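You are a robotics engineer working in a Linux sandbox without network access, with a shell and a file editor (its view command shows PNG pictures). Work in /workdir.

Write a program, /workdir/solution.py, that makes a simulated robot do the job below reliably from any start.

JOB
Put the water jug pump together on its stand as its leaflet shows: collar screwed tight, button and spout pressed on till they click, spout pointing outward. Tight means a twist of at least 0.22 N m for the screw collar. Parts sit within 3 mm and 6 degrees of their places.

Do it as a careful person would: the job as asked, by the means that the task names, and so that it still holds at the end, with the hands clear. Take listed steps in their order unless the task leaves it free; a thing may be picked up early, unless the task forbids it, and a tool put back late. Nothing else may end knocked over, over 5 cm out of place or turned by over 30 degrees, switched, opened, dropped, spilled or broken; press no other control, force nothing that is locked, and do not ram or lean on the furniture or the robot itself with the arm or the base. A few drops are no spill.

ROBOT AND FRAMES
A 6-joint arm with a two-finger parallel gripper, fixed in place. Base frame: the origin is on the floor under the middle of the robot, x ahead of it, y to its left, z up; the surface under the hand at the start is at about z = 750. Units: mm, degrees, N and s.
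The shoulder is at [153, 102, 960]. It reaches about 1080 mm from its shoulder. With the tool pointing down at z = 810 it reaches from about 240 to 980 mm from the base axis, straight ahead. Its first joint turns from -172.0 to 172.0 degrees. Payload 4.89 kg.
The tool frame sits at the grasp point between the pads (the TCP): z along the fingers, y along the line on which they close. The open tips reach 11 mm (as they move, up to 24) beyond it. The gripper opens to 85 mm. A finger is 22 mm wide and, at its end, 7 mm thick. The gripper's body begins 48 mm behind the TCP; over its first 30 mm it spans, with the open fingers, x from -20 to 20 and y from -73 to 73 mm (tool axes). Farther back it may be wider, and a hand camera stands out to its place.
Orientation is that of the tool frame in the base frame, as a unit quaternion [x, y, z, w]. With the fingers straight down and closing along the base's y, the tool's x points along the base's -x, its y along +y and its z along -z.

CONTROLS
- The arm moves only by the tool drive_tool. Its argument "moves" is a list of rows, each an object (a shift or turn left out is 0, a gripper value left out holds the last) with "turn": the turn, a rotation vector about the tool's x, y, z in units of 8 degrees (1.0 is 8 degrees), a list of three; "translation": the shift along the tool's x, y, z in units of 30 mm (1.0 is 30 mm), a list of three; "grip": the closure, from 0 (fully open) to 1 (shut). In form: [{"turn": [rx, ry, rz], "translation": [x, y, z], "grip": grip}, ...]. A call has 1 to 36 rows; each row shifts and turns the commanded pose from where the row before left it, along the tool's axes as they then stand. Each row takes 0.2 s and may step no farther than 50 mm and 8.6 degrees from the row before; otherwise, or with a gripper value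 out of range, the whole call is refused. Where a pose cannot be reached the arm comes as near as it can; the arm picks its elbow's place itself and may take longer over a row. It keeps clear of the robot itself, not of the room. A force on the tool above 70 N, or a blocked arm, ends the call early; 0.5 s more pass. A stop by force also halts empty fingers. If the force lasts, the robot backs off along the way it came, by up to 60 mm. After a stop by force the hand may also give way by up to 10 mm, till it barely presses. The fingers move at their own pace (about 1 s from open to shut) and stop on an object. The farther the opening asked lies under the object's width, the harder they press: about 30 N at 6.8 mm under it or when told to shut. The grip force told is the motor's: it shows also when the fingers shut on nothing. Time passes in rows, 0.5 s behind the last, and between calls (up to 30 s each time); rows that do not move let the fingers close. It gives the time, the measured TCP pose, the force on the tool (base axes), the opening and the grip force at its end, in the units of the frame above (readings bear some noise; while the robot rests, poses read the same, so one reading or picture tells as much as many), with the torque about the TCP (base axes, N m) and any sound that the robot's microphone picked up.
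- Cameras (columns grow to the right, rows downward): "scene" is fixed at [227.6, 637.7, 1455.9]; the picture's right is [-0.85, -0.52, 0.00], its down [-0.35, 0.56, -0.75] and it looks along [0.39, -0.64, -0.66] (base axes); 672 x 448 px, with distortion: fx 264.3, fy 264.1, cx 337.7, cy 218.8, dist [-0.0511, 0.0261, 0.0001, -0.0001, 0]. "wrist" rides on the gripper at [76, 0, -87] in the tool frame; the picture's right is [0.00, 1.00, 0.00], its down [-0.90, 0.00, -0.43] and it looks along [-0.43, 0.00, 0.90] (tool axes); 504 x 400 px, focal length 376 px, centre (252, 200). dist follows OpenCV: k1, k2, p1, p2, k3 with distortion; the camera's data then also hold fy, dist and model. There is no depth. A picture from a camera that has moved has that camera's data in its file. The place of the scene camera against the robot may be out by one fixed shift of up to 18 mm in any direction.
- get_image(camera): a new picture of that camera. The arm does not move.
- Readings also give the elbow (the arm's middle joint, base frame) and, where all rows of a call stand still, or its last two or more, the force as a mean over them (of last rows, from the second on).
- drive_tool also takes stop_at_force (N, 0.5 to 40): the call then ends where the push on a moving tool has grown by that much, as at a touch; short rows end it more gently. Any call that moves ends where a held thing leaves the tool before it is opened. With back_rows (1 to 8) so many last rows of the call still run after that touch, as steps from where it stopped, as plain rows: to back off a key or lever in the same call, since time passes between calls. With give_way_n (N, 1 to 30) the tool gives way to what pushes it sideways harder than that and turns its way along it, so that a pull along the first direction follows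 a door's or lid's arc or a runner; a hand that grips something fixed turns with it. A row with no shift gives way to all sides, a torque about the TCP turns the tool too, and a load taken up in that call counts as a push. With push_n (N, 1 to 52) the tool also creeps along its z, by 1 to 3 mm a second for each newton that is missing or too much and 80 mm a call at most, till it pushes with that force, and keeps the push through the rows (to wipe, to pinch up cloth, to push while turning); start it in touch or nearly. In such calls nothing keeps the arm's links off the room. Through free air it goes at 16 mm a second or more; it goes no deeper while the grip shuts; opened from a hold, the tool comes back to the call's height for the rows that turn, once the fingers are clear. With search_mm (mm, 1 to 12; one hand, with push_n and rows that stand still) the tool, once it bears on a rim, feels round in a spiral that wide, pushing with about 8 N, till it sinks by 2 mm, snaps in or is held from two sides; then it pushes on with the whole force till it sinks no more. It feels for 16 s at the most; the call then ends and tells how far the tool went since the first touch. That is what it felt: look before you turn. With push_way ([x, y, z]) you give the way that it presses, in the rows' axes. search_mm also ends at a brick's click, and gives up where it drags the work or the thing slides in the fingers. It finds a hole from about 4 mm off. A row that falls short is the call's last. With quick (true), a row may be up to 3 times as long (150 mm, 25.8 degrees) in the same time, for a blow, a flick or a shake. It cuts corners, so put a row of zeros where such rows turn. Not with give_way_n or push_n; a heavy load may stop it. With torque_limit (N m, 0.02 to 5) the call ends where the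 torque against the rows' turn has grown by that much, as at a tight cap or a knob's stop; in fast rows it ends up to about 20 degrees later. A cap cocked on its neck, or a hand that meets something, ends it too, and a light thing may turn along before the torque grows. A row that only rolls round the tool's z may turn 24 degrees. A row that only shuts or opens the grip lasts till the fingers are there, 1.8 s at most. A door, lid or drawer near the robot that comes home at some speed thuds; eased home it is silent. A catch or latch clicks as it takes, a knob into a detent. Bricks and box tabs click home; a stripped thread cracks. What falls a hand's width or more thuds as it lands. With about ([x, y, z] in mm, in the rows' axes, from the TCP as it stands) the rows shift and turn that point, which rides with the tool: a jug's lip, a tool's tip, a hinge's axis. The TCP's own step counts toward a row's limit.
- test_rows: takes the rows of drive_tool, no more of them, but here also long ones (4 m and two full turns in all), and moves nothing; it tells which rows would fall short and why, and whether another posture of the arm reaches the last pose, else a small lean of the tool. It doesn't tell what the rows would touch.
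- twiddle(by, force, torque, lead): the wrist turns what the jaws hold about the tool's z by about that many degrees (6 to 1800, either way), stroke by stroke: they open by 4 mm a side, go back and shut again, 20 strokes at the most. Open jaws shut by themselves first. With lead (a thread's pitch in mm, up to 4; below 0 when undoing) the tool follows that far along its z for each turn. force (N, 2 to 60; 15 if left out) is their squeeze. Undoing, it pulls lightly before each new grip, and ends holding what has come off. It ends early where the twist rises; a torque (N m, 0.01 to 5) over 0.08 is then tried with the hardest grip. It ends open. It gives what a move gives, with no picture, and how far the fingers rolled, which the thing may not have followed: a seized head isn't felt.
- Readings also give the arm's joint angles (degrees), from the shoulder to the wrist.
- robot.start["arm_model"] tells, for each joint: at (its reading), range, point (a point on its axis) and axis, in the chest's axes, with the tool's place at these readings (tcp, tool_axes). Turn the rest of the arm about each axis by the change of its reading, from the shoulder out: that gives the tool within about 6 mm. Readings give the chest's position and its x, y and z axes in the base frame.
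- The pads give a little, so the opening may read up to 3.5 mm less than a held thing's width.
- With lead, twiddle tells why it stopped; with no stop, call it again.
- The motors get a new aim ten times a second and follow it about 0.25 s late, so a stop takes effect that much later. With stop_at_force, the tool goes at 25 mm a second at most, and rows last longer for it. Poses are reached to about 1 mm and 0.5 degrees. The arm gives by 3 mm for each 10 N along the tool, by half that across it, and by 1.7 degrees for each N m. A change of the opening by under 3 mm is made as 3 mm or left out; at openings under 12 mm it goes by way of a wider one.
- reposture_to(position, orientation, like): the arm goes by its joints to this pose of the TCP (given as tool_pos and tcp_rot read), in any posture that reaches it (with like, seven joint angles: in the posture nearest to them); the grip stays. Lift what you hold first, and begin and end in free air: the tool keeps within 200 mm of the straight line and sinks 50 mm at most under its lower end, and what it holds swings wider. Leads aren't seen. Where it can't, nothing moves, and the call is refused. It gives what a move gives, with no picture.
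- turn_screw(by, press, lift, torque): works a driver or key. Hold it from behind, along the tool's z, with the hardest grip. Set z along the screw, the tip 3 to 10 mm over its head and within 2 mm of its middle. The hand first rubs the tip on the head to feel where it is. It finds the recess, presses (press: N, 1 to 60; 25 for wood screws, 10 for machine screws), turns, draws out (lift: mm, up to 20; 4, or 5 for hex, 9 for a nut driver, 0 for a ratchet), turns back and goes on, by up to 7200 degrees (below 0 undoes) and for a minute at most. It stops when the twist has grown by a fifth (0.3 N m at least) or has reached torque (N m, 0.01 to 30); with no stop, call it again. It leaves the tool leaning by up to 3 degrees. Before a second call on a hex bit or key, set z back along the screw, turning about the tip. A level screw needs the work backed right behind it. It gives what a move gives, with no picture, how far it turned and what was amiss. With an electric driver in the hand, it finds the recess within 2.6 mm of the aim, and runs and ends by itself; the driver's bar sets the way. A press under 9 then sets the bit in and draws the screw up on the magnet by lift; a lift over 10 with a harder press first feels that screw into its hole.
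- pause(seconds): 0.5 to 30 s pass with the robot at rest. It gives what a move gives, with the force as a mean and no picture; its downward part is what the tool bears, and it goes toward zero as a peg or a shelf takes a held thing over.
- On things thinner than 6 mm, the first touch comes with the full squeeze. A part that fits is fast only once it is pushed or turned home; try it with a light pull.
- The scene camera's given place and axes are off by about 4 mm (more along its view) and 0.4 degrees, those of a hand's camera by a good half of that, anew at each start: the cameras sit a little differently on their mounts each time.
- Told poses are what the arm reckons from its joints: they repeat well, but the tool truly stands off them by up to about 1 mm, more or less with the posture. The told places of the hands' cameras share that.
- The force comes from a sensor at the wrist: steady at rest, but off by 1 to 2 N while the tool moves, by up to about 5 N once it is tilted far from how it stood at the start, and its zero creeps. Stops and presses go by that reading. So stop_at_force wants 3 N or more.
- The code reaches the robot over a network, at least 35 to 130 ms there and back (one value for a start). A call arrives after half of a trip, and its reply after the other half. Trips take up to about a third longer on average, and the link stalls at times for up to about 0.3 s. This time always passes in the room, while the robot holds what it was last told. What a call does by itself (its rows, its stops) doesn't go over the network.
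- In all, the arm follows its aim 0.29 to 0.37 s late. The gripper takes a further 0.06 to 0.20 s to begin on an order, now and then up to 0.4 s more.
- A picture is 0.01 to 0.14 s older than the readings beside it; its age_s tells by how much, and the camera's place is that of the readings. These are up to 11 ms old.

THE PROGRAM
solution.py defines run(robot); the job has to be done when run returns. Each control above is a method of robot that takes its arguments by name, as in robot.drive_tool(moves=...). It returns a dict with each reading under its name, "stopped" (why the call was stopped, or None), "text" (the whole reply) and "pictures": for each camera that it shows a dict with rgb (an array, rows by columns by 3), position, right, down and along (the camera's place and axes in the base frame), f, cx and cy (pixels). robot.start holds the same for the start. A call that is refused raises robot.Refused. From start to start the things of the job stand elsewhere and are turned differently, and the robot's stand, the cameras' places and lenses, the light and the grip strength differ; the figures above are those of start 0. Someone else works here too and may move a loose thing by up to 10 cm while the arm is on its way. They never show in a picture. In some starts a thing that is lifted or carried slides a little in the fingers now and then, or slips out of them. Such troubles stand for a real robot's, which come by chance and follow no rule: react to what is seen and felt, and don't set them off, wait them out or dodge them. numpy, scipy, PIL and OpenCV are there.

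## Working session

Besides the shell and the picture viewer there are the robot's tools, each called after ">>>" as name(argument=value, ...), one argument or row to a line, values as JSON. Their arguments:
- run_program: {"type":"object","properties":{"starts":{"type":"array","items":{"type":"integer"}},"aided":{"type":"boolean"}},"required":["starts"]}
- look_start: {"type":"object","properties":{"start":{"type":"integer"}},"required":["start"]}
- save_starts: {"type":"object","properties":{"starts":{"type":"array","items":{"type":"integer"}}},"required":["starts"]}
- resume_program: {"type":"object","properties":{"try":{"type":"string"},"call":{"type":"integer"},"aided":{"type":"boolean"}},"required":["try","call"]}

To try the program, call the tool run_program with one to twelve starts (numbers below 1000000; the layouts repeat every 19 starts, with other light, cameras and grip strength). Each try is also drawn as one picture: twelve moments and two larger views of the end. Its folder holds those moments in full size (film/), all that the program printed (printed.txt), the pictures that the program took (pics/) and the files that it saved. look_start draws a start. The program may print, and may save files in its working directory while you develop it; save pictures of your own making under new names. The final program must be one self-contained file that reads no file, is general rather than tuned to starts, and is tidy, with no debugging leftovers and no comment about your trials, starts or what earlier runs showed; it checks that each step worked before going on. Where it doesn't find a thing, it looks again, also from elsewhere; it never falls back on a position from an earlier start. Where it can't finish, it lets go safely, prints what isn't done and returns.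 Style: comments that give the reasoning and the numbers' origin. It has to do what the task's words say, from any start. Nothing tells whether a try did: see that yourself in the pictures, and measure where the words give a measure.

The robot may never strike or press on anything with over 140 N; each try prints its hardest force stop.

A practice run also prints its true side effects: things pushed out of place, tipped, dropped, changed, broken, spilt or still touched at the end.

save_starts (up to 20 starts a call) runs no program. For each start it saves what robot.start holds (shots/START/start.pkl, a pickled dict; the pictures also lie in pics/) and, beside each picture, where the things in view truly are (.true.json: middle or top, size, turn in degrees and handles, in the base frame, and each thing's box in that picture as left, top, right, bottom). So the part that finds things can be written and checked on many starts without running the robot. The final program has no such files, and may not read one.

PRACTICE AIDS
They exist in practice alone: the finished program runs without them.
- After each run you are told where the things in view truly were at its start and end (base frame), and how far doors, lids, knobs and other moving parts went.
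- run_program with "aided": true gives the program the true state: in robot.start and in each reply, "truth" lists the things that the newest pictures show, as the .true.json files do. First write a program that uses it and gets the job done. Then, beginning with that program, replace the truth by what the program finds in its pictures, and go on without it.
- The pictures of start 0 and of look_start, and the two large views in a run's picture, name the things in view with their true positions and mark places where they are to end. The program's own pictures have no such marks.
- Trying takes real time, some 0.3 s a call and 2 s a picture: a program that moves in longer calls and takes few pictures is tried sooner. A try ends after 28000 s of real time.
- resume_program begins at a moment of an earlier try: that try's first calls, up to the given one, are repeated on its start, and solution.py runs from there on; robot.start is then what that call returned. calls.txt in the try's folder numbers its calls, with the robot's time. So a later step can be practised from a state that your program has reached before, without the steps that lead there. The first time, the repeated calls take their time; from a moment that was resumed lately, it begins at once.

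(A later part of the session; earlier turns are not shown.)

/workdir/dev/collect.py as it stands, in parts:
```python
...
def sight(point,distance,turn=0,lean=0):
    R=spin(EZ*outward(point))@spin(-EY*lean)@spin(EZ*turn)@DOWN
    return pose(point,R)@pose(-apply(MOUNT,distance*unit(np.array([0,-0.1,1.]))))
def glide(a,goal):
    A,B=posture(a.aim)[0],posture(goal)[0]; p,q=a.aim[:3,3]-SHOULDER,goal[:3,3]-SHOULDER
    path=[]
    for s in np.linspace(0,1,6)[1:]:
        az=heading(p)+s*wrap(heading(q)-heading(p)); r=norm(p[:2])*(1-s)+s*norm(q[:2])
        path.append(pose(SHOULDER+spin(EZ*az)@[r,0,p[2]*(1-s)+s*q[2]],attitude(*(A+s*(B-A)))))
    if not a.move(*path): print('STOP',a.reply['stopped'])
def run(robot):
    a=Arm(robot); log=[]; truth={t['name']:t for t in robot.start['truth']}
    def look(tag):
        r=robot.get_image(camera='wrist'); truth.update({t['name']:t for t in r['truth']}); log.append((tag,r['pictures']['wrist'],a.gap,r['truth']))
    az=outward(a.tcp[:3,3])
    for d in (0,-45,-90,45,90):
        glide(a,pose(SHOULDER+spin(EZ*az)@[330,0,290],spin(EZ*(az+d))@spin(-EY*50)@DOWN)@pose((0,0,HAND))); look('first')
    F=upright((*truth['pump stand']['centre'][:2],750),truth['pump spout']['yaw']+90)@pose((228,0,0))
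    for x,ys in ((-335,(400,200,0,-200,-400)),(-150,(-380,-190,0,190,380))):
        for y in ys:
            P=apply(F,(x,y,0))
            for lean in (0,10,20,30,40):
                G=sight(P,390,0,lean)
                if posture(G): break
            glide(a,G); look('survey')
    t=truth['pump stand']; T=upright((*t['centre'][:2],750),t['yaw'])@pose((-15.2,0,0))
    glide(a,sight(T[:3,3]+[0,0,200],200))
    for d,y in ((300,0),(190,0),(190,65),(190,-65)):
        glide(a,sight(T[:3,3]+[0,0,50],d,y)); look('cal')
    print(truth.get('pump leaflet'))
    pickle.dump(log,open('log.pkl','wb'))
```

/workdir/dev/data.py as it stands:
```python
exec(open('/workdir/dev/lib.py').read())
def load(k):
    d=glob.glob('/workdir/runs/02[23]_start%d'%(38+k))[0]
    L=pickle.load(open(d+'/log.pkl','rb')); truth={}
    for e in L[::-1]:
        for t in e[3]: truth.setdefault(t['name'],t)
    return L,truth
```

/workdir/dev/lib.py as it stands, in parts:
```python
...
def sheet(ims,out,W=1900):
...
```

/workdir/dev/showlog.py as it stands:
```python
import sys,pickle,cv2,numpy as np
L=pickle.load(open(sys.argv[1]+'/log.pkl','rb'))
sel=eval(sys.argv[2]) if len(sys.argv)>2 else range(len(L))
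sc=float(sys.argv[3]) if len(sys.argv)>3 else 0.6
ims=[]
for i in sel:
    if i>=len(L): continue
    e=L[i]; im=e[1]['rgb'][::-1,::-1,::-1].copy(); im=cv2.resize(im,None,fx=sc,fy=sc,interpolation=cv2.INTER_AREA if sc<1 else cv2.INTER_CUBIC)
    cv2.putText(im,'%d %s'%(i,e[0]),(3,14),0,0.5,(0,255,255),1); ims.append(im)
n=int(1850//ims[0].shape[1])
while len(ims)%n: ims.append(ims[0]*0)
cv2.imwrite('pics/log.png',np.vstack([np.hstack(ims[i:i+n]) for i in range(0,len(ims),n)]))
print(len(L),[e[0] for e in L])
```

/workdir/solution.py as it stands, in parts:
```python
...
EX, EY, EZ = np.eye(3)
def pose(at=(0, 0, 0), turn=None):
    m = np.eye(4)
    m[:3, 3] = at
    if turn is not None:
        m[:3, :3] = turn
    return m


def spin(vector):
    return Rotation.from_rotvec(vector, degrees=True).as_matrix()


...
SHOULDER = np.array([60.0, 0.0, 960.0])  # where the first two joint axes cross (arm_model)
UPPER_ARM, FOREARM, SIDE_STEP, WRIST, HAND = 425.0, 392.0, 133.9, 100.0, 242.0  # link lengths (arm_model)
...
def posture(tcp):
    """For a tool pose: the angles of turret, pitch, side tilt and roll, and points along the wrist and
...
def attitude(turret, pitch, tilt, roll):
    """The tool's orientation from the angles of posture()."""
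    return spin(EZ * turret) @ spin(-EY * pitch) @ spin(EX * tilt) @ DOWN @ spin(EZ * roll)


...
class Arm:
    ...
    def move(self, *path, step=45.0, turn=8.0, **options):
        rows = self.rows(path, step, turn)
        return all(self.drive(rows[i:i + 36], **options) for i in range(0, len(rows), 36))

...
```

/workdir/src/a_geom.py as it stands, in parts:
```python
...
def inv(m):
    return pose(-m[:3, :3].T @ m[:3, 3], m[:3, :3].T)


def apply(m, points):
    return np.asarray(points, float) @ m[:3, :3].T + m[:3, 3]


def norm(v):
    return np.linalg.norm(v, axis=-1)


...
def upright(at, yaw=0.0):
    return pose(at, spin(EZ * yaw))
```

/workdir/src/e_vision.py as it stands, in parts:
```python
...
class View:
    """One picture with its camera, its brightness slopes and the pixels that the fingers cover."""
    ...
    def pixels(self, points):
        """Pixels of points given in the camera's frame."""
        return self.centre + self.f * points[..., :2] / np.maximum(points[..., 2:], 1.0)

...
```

View /workdir/pics/log.png

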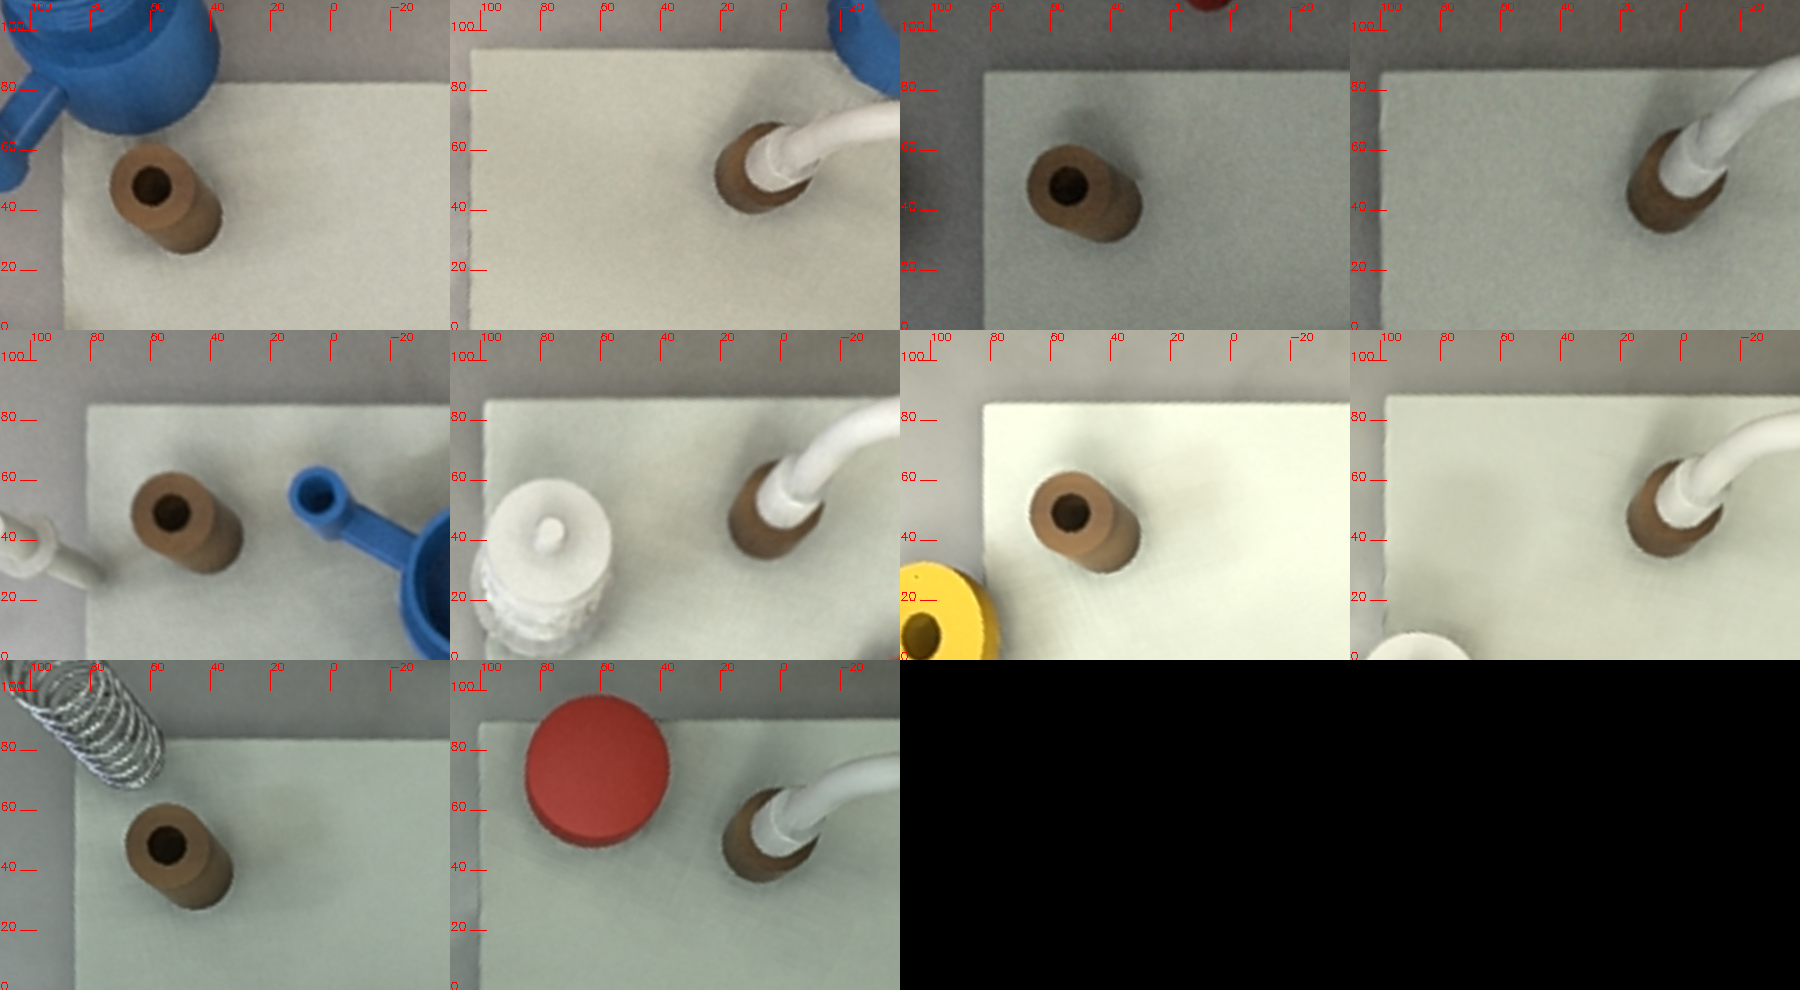

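```bash
cd /workdir; cat > /tmp/a.py <<'E'
exec(open('/workdir/dev/data.py').read())
ims=[]
for k in range(19):
    L,tr=load(k); t=tr['pump leaflet']; F=upright((*t['centre'][:2],750),t['yaw']+90)
    x,y=np.meshgrid(np.arange(250,-700,-3.5),np.arange(800,-800,-3.5),indexing='ij')
    acc=np.zeros(x.shape+(3,)); n=np.zeros(x.shape)
    for j,e in enumerate(L[:15]):
        v=View(e[1]); P=apply(inv(v.camera)@F,np.stack([x,y,0*x],-1)); uv=v.pixels(P)
        ok=(uv[...,0]>0)&(uv[...,0]<503)&(uv[...,1]>0)&(uv[...,1]<399)&(P[...,2]>50)&~((uv[...,1]>245)&(abs(uv[...,0]-252)>120))
        im=cv2.remap(v.rgb[...,::-1].copy(),uv.astype(np.float32),None,cv2.INTER_LINEAR)
        w=ok*(1 if j>4 else 0.001); acc+=im*w[...,None]; n+=w
    im=(acc/np.maximum(n,1e-9)[...,None]*np.where(n>.5,1,.6)[...,None]).astype(np.uint8).copy()
    for a in (100,): cv2.line(im,(0,int((250-a)/3.5)),(999,int((250-a)/3.5)),(0,0,255))
    for a in (-520,520): cv2.line(im,(int((800-a)/3.5),0),(int((800-a)/3.5),999),(0,0,255))
    cv2.putText(im,str(k),(3,14),0,.5,(0,255,255)); ims.append(im)
sheet(ims,'pics/log.png',1900)
E
python /tmp/a.py
```

```text
(no output)
```

View /workdir/pics/log.png

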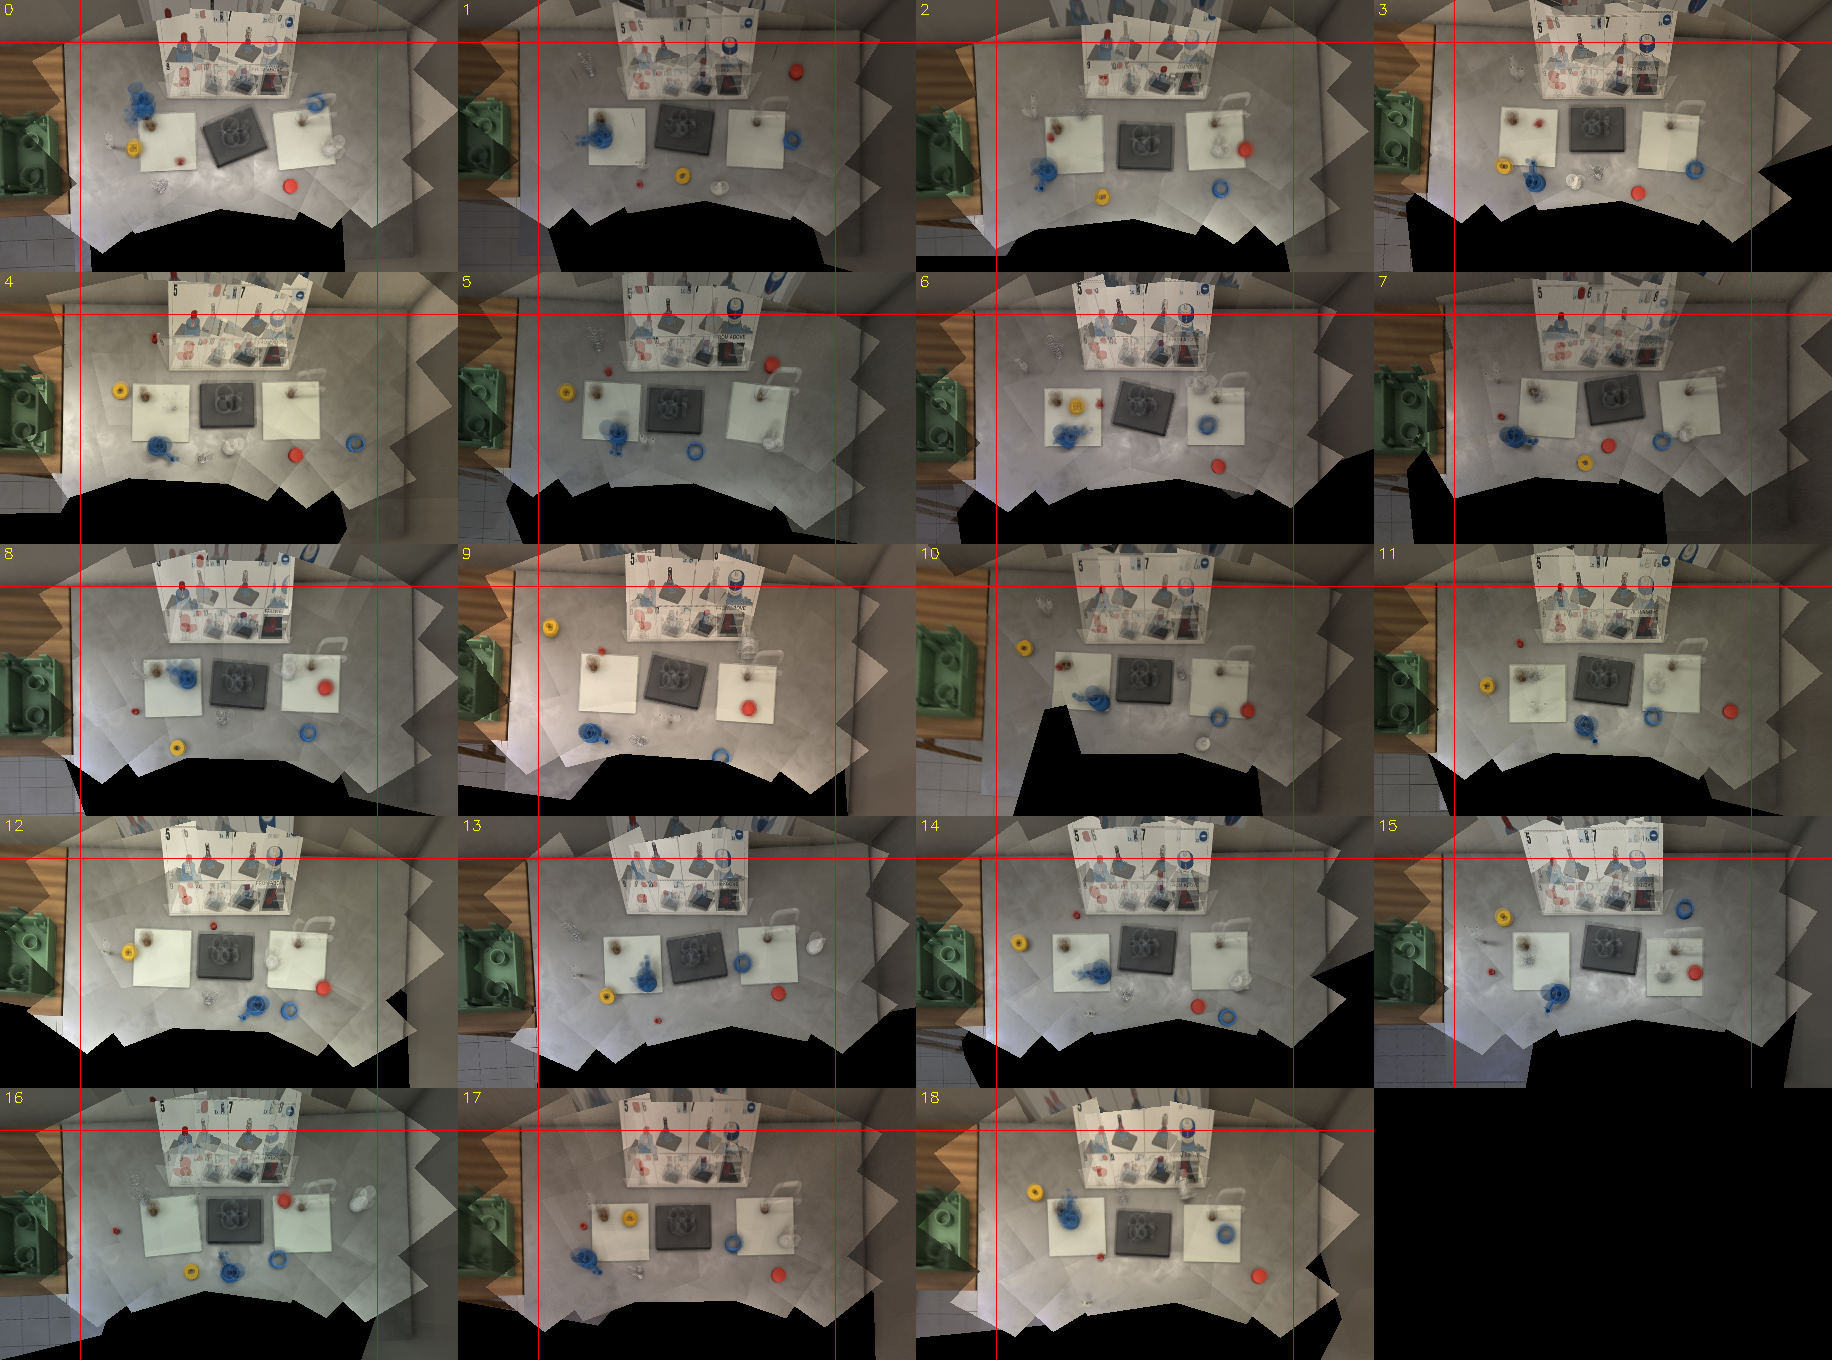

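```bash
cd /workdir; python dev/showlog.py runs/023_start48 "range(5,17)" 0.5; cat runs/023_start48/printed.txt; head -30 runs/023_start48/calls.txt | cut -c1-200; python - <<'E'
exec(open('/workdir/dev/data.py').read())
L,tr=load(10)
for e in L[4:16]: print(np.round(e[1]['position']),np.round(e[1]['along'],2))
E
```

```text
19 ['first', 'first', 'first', 'first', 'first', 'survey', 'survey', 'survey', 'survey', 'survey', 'survey', 'survey', 'survey', 'survey', 'survey', 'cal', 'cal', 'cal', 'cal']
{'name': 'pump leaflet', 'centre': [704.0, 715.0, 883.0], 'size': [420.0, 193.0, 265.0], 'yaw': -42.0, 'tilt': 0, 'foot_top_z': [750.0, 1015.0]}
1 2.7 s drive_tool
2 2.8 s get_image
3 5.5 s drive_tool
4 5.5 s get_image
5 8.2 s drive_tool
6 8.3 s get_image
7 13.0 s drive_tool
8 13.1 s get_image
9 14.8 s drive_tool
10 14.9 s get_image
11 15.8 s drive_tool
12 15.9 s get_image
13 16.8 s drive_tool
14 16.9 s get_image
15 20.6 s drive_tool
16 20.7 s get_image
17 22.6 s drive_tool
18 22.6 s get_image
19 24.5 s drive_tool
20 24.5 s get_image
21 26.2 s drive_tool
22 26.3 s get_image
23 28.0 s drive_tool
24 28.1 s get_image
25 29.9 s drive_tool
26 29.9 s get_image
27 32.5 s drive_tool
28 32.6 s get_image
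29 34.4 s drive_tool
30 34.4 s get_image
[ 215.  322. 1100.] [-0.49  0.81 -0.33]
[ 215.  322. 1101.] [-0.49  0.81 -0.33]
[ 215.  322. 1101.] [-0.49  0.81 -0.33]
[ 389.  370. 1116.] [ 0.28  0.33 -0.9 ]
[ 504.  260. 1116.] [ 0.37  0.22 -0.9 ]
[ 632.  152. 1116.] [ 0.41  0.11 -0.9 ]
[ 754.  282. 1115.] [ 0.39  0.16 -0.91]
[ 632.  390. 1117.] [ 0.36  0.24 -0.9 ]
[ 517.  501. 1117.] [ 0.3   0.32 -0.9 ]
[ 409.  618. 1117.] [ 0.21  0.38 -0.9 ]
[ 299.  741. 1116.] [ 0.13  0.41 -0.9 ]
[ 474.  478. 1081.] [ 0.28  0.33 -0.9 ]
```

View /workdir/pics/log.png

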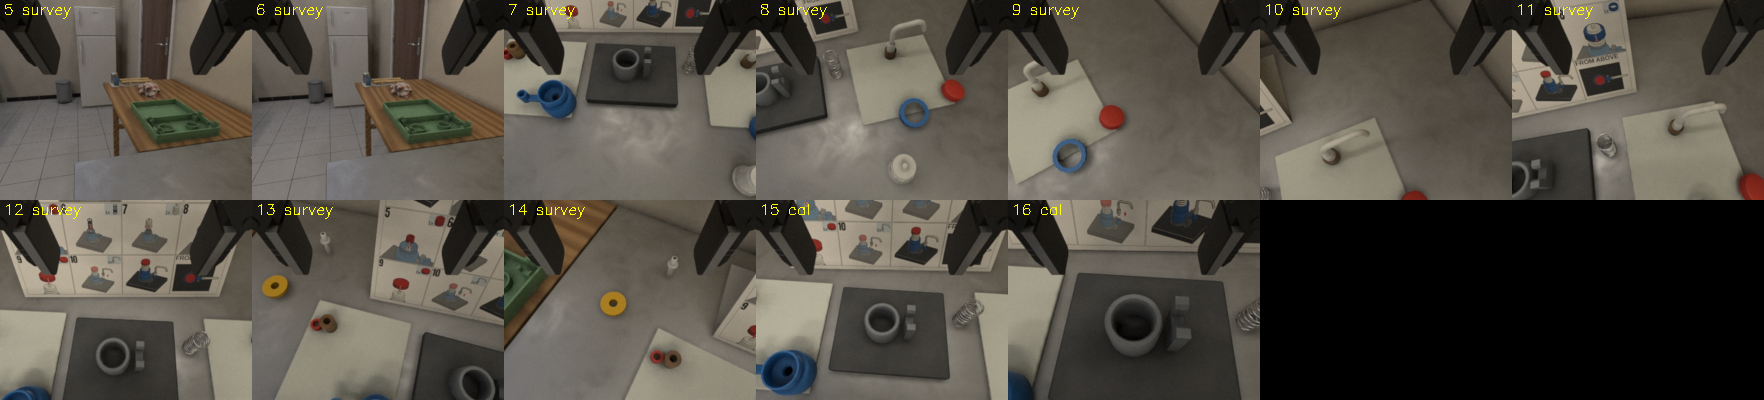

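```bash
cd /workdir; cat src/[a-f]_*.py dev/collect.py > solution.py; cat >> solution.py <<'E'
def run(robot):
    np.set_printoptions(precision=1,suppress=True)
    a=Arm(robot); print(robot.start['text'])
    F=upright((552,544,750),45)@pose((228,0,0))
    G=sight(apply(F,(-335,400,0)),390); print(posture(a.tcp)[0],posture(G)[0],G[:3,3])
    old=a.drive
    def drive(rows,**o):
        print(robot.test_rows(moves=rows)['text']); r=old(rows,**o); print(a.reply['text']); print(list(a.reply)); return r
    a.drive=drive
    glide(a,G)
E
```

```text
(no output)
```

>>> resume_program(
  try="023_start48",
  call=9,
)

```text
start 48: the program ran to its end; ended at 16 s after 2 calls; force stops 0; side effects: none; picture: runs/024_start48/film.png
truly, at the start (base frame, mm): pump stand middle [552.0, 544.0, 790.0], turned -45.0 degrees; neck bung middle [317.0, 908.0, 758.0], turned 145.0 degrees; pump body middle [375.0, 605.0, 786.0], turned 135.0 degrees; riser tube middle [457.0, 942.0, 784.0], turned -26.0 degrees; pump spring middle [664.0, 476.0, 782.0], turned 125.0 degrees; pump bellows middle [554.0, 249.0, 782.0], turned 150.0 degrees; screw collar middle [659.0, 278.0, 768.0], turned 69.0 degrees; press button middle [749.0, 228.0, 767.0], turned 109.0 degrees; pump spout middle [792.0, 368.0, 808.0], turned -45.0 degrees; pump parts board middle [389.0, 693.0, 770.0], turned -45.0 degrees
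truly, at the end (base frame, mm): pump stand middle [552.0, 544.0, 790.0], turned -45.0 degrees; neck bung middle [317.0, 908.0, 758.0], turned 145.0 degrees; pump body middle [375.0, 605.0, 786.0], turned 135.0 degrees; riser tube middle [457.0, 942.0, 784.0], turned -26.0 degrees; pump spring middle [664.0, 476.0, 782.0], turned 125.0 degrees; pump bellows middle [554.0, 249.0, 782.0], turned 150.0 degrees; screw collar middle [659.0, 278.0, 768.0], turned 69.0 degrees; press button middle [749.0, 228.0, 767.0], turned 109.0 degrees; pump spout middle [792.0, 368.0, 808.0], turned -45.0 degrees
clock: 14.8
tool_pos: [155.1, 420.8, 1094.4]
tcp_rot: [0.804, -0.453, -0.334, -0.191]
wrist_force: [-0.5, 1.3, 0.3]
ft_torque: [-0.17, -0.16, 0.08]
finger_gap: 85.3
gripper_force: 0.0
joint angles: [32.1, -25.5, 0.0, 127.4, 103.3, 44.8, -88.5]
elbow: [-99.0, -92.0, 1342.9]
out of reach, approached as far as the arm can: row 5 (row 5: the arm would meet the robot's body; short by 4.0 mm and 1.0 degrees)
joints allow a turn about the tool's z of: [260.0, 0.0]
chest position: [0.1, 0.0, 960.1]
chest axes: [[1.0, 0.0, 0.0], [0.0, 1.0, 0.0], [0.0, 0.0, 1.0]]
[ 32.1   1.3  45.3 -88.5] [ 69.    0.    0.  -10.9] [ 183.7  696.9 1030.7]
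would fall short: row 1, 2, 3, 4, 5, 6, 7, 8, 9, 10 (row 1: the arm would meet the robot's body; short by 28.0 mm and 7.0 degrees; another posture of the arm reaches the last pose)
clock: 15.8
tool_pos: [155.3, 420.9, 1094.4]
tcp_rot: [0.805, -0.453, -0.334, -0.19]
wrist_force: [-0.4, 1.3, 0.2]
ft_torque: [-0.17, -0.14, 0.09]
finger_gap: 85.3
gripper_force: 0.1
joint angles: [32.2, -25.5, 0.0, 127.4, 103.2, 44.9, -88.5]
elbow: [-97.9, -91.0, 1343.9]
out of reach, approached as far as the arm can: row 1 (row 1: the arm would meet the robot's body; short by 28.0 mm and 7.0 degrees)
joints allow a turn about the tool's z of: [260.0, 0.0]
chest position: [0.1, 0.0, 960.1]
chest axes: [[1.0, 0.0, 0.0], [0.0, 1.0, 0.0], [0.0, 0.0, 1.0]]
['stopped', 'text', 'clock', 'tool_pos', 'tcp_rot', 'wrist_force', 'ft_torque', 'finger_gap', 'gripper_force', 'joint angles', 'elbow', 'out of reach, approached as far as the arm can', "joints allow a turn about the tool's z of", 'chest position', 'chest axes', 'pictures']
```

```bash
cd /workdir; cat src/[a-f]_*.py > solution.py; cat >> solution.py <<'E'
import pickle
def at(turret,r,z,pitch,tilt,roll):
    # wrist point placed by turret-frame radius
    R=attitude(turret,pitch,tilt,roll); w=SHOULDER+spin(EZ*turret)@[r,SIDE_STEP,z-960]
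    return pose(w+HAND*R[:,2],R)
def run(robot):
    a=Arm(robot)
    def path(p,q,n): return [at(*(np.array(p)+(np.array(q)-np.array(p))*(i+1)/n)) for i in range(n)]
    def test(P):
        rows=a.rows(P,1000,1000); r=robot.test_rows(moves=rows); t=r['text']
        if 'short' not in t: return None,''
        import re
        return int(re.search(r'row (\d+)',t).group(1))-1, re.search(r'\(row \d+: ([^;]*)',t).group(1)[-22:]
    home=(0,600,1200,0,0,0); a.move(at(*home))
    for tu in (-90,-70,-50,-30,-10,10,20,30,40,50,70,90):
        out=[]
        for z in (1100,1300):
            p=(tu,600,z,0,0,0); P=path(home,p,6)+path(p,(tu,150,z,0,0,0),30); i,why=test(P)
            out.append((z,None if i is None else 600-15*(i-5),why))
        print('turret',tu,out)
    for r,z in ((450,1100),(750,1100)):
      for pitch in (-70,-45,-20,0,30,60):
        out=[]
        for tilt in (-60,-40,-20,0,30,60):
            p=(0,r,z,pitch,tilt,0); o=[]
            for s in (1,-1):
                i,why=test(path(home,p,8)+path(p,(0,r,z,pitch,tilt,s*168),28)); o.append('ok' if i is None else 'X%d'%i if i<8 else str(6*s*(i-7)))
            out.append('%d:%s/%s'%(tilt,*o))
        print(r,'pitch',pitch,' '.join(out))
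E
```

```text
(no output)
```

>>> run_program(
  starts=[48],
  aided=true,
)

```text
start 48: the program ran to its end; ended at 18 s after 169 calls; force stops 0; side effects: none; picture: runs/025_start48/film.png
truly, at the start (base frame, mm): pump stand middle [552.0, 544.0, 790.0], turned -45.0 degrees; neck bung middle [317.0, 908.0, 758.0], turned 145.0 degrees; pump body middle [375.0, 605.0, 786.0], turned 135.0 degrees; riser tube middle [457.0, 942.0, 784.0], turned -26.0 degrees; pump spring middle [664.0, 476.0, 782.0], turned 125.0 degrees; pump bellows middle [554.0, 249.0, 782.0], turned 150.0 degrees; screw collar middle [659.0, 278.0, 768.0], turned 69.0 degrees; press button middle [749.0, 228.0, 767.0], turned 109.0 degrees; pump spout middle [792.0, 368.0, 808.0], turned -45.0 degrees; pump parts board middle [389.0, 693.0, 770.0], turned -45.0 degrees
truly, at the end (base frame, mm): pump stand middle [552.0, 544.0, 790.0], turned -45.0 degrees; neck bung middle [317.0, 908.0, 758.0], turned 145.0 degrees; pump body middle [375.0, 605.0, 786.0], turned 135.0 degrees; riser tube middle [457.0, 942.0, 784.0], turned -26.0 degrees; pump spring middle [664.0, 476.0, 782.0], turned 125.0 degrees; pump bellows middle [554.0, 249.0, 782.0], turned 150.0 degrees; screw collar middle [659.0, 278.0, 768.0], turned 69.0 degrees; press button middle [749.0, 228.0, 767.0], turned 109.0 degrees; pump spout middle [792.0, 368.0, 808.0], turned -45.0 degrees; spout board middle [728.0, 354.0, 764.0], turned -45.0 degrees; plate board middle [728.0, 205.0, 534.0], turned -45.0 degrees
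turret -90 [(1100, 180, " meet the robot's body"), (1300, None, '')]
turret -70 [(1100, 180, " meet the robot's body"), (1300, None, '')]
turret -50 [(1100, 180, " meet the robot's body"), (1300, None, '')]
turret -30 [(1100, 180, " meet the robot's body"), (1300, None, '')]
turret -10 [(1100, 180, " meet the robot's body"), (1300, None, '')]
turret 10 [(1100, 180, " meet the robot's body"), (1300, None, '')]
turret 20 [(1100, 180, " meet the robot's body"), (1300, None, '')]
turret 30 [(1100, 195, " meet the robot's body"), (1300, 270, " meet the robot's body")]
turret 40 [(1100, 240, " meet the robot's body"), (1300, 345, " meet the robot's body")]
turret 50 [(1100, 255, " meet the robot's body"), (1300, 360, " meet the robot's body")]
turret 70 [(1100, 255, " meet the robot's body"), (1300, 360, " meet the robot's body")]
turret 90 [(1100, 300, " meet the robot's body"), (1300, 405, " meet the robot's body")]
450 pitch -70 -60:ok/ok -40:ok/ok -20:ok/ok 0:ok/ok 30:ok/ok 60:ok/ok
450 pitch -45 -60:36/-108 -40:ok/ok -20:ok/ok 0:ok/ok 30:ok/ok 60:ok/ok
450 pitch -20 -60:36/-102 -40:ok/ok -20:ok/ok 0:ok/ok 30:ok/ok 60:ok/ok
450 pitch 0 -60:36/-96 -40:ok/ok -20:ok/ok 0:ok/ok 30:ok/ok 60:ok/ok
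450 pitch 30 -60:42/-102 -40:ok/ok -20:ok/ok 0:ok/ok 30:ok/ok 60:ok/ok
450 pitch 60 -60:ok/ok -40:ok/ok -20:ok/ok 0:ok/ok 30:ok/ok 60:ok/ok
750 pitch -70 -60:48/-84 -40:ok/ok -20:ok/ok 0:ok/ok 30:ok/ok 60:ok/ok
750 pitch -45 -60:ok/ok -40:ok/ok -20:ok/ok 0:ok/ok 30:ok/ok 60:ok/ok
750 pitch -20 -60:36/-108 -40:ok/ok -20:ok/ok 0:ok/ok 30:ok/ok 60:ok/ok
750 pitch 0 -60:36/-102 -40:ok/ok -20:ok/ok 0:ok/ok 30:ok/ok 60:ok/ok
750 pitch 30 -60:36/-96 -40:ok/ok -20:ok/ok 0:ok/ok 30:ok/ok 60:ok/ok
750 pitch 60 -60:42/-102 -40:ok/ok -20:ok/ok 0:ok/ok 30:ok/ok 60:ok/ok
```

```bash
cd /workdir; python - <<'E'
import numpy as np
for r,z in ((405,1300),(300,1100),(360,1300),(255,1100),(270,1300),(180,1100),(398,1230)):
    e=np.array([r-100,z-960.]); s=np.linalg.norm(e); a=(s*s+425**2-392**2)/(2*s); el=(a*e+np.sqrt(425**2-a*a)*np.array([-e[1],e[0]]))/s; print(r,z,el.round(),s.round())
E
```

```text
405 1300 [-79. 418.] 457.0
300 1100 [-76. 418.] 244.0
360 1300 [-126.  406.] 428.0
255 1100 [-136.  403.] 209.0
270 1300 [-221.  363.] 380.0
180 1100 [-259.  337.] 161.0
398 1230 [-64. 420.] 402.0
```

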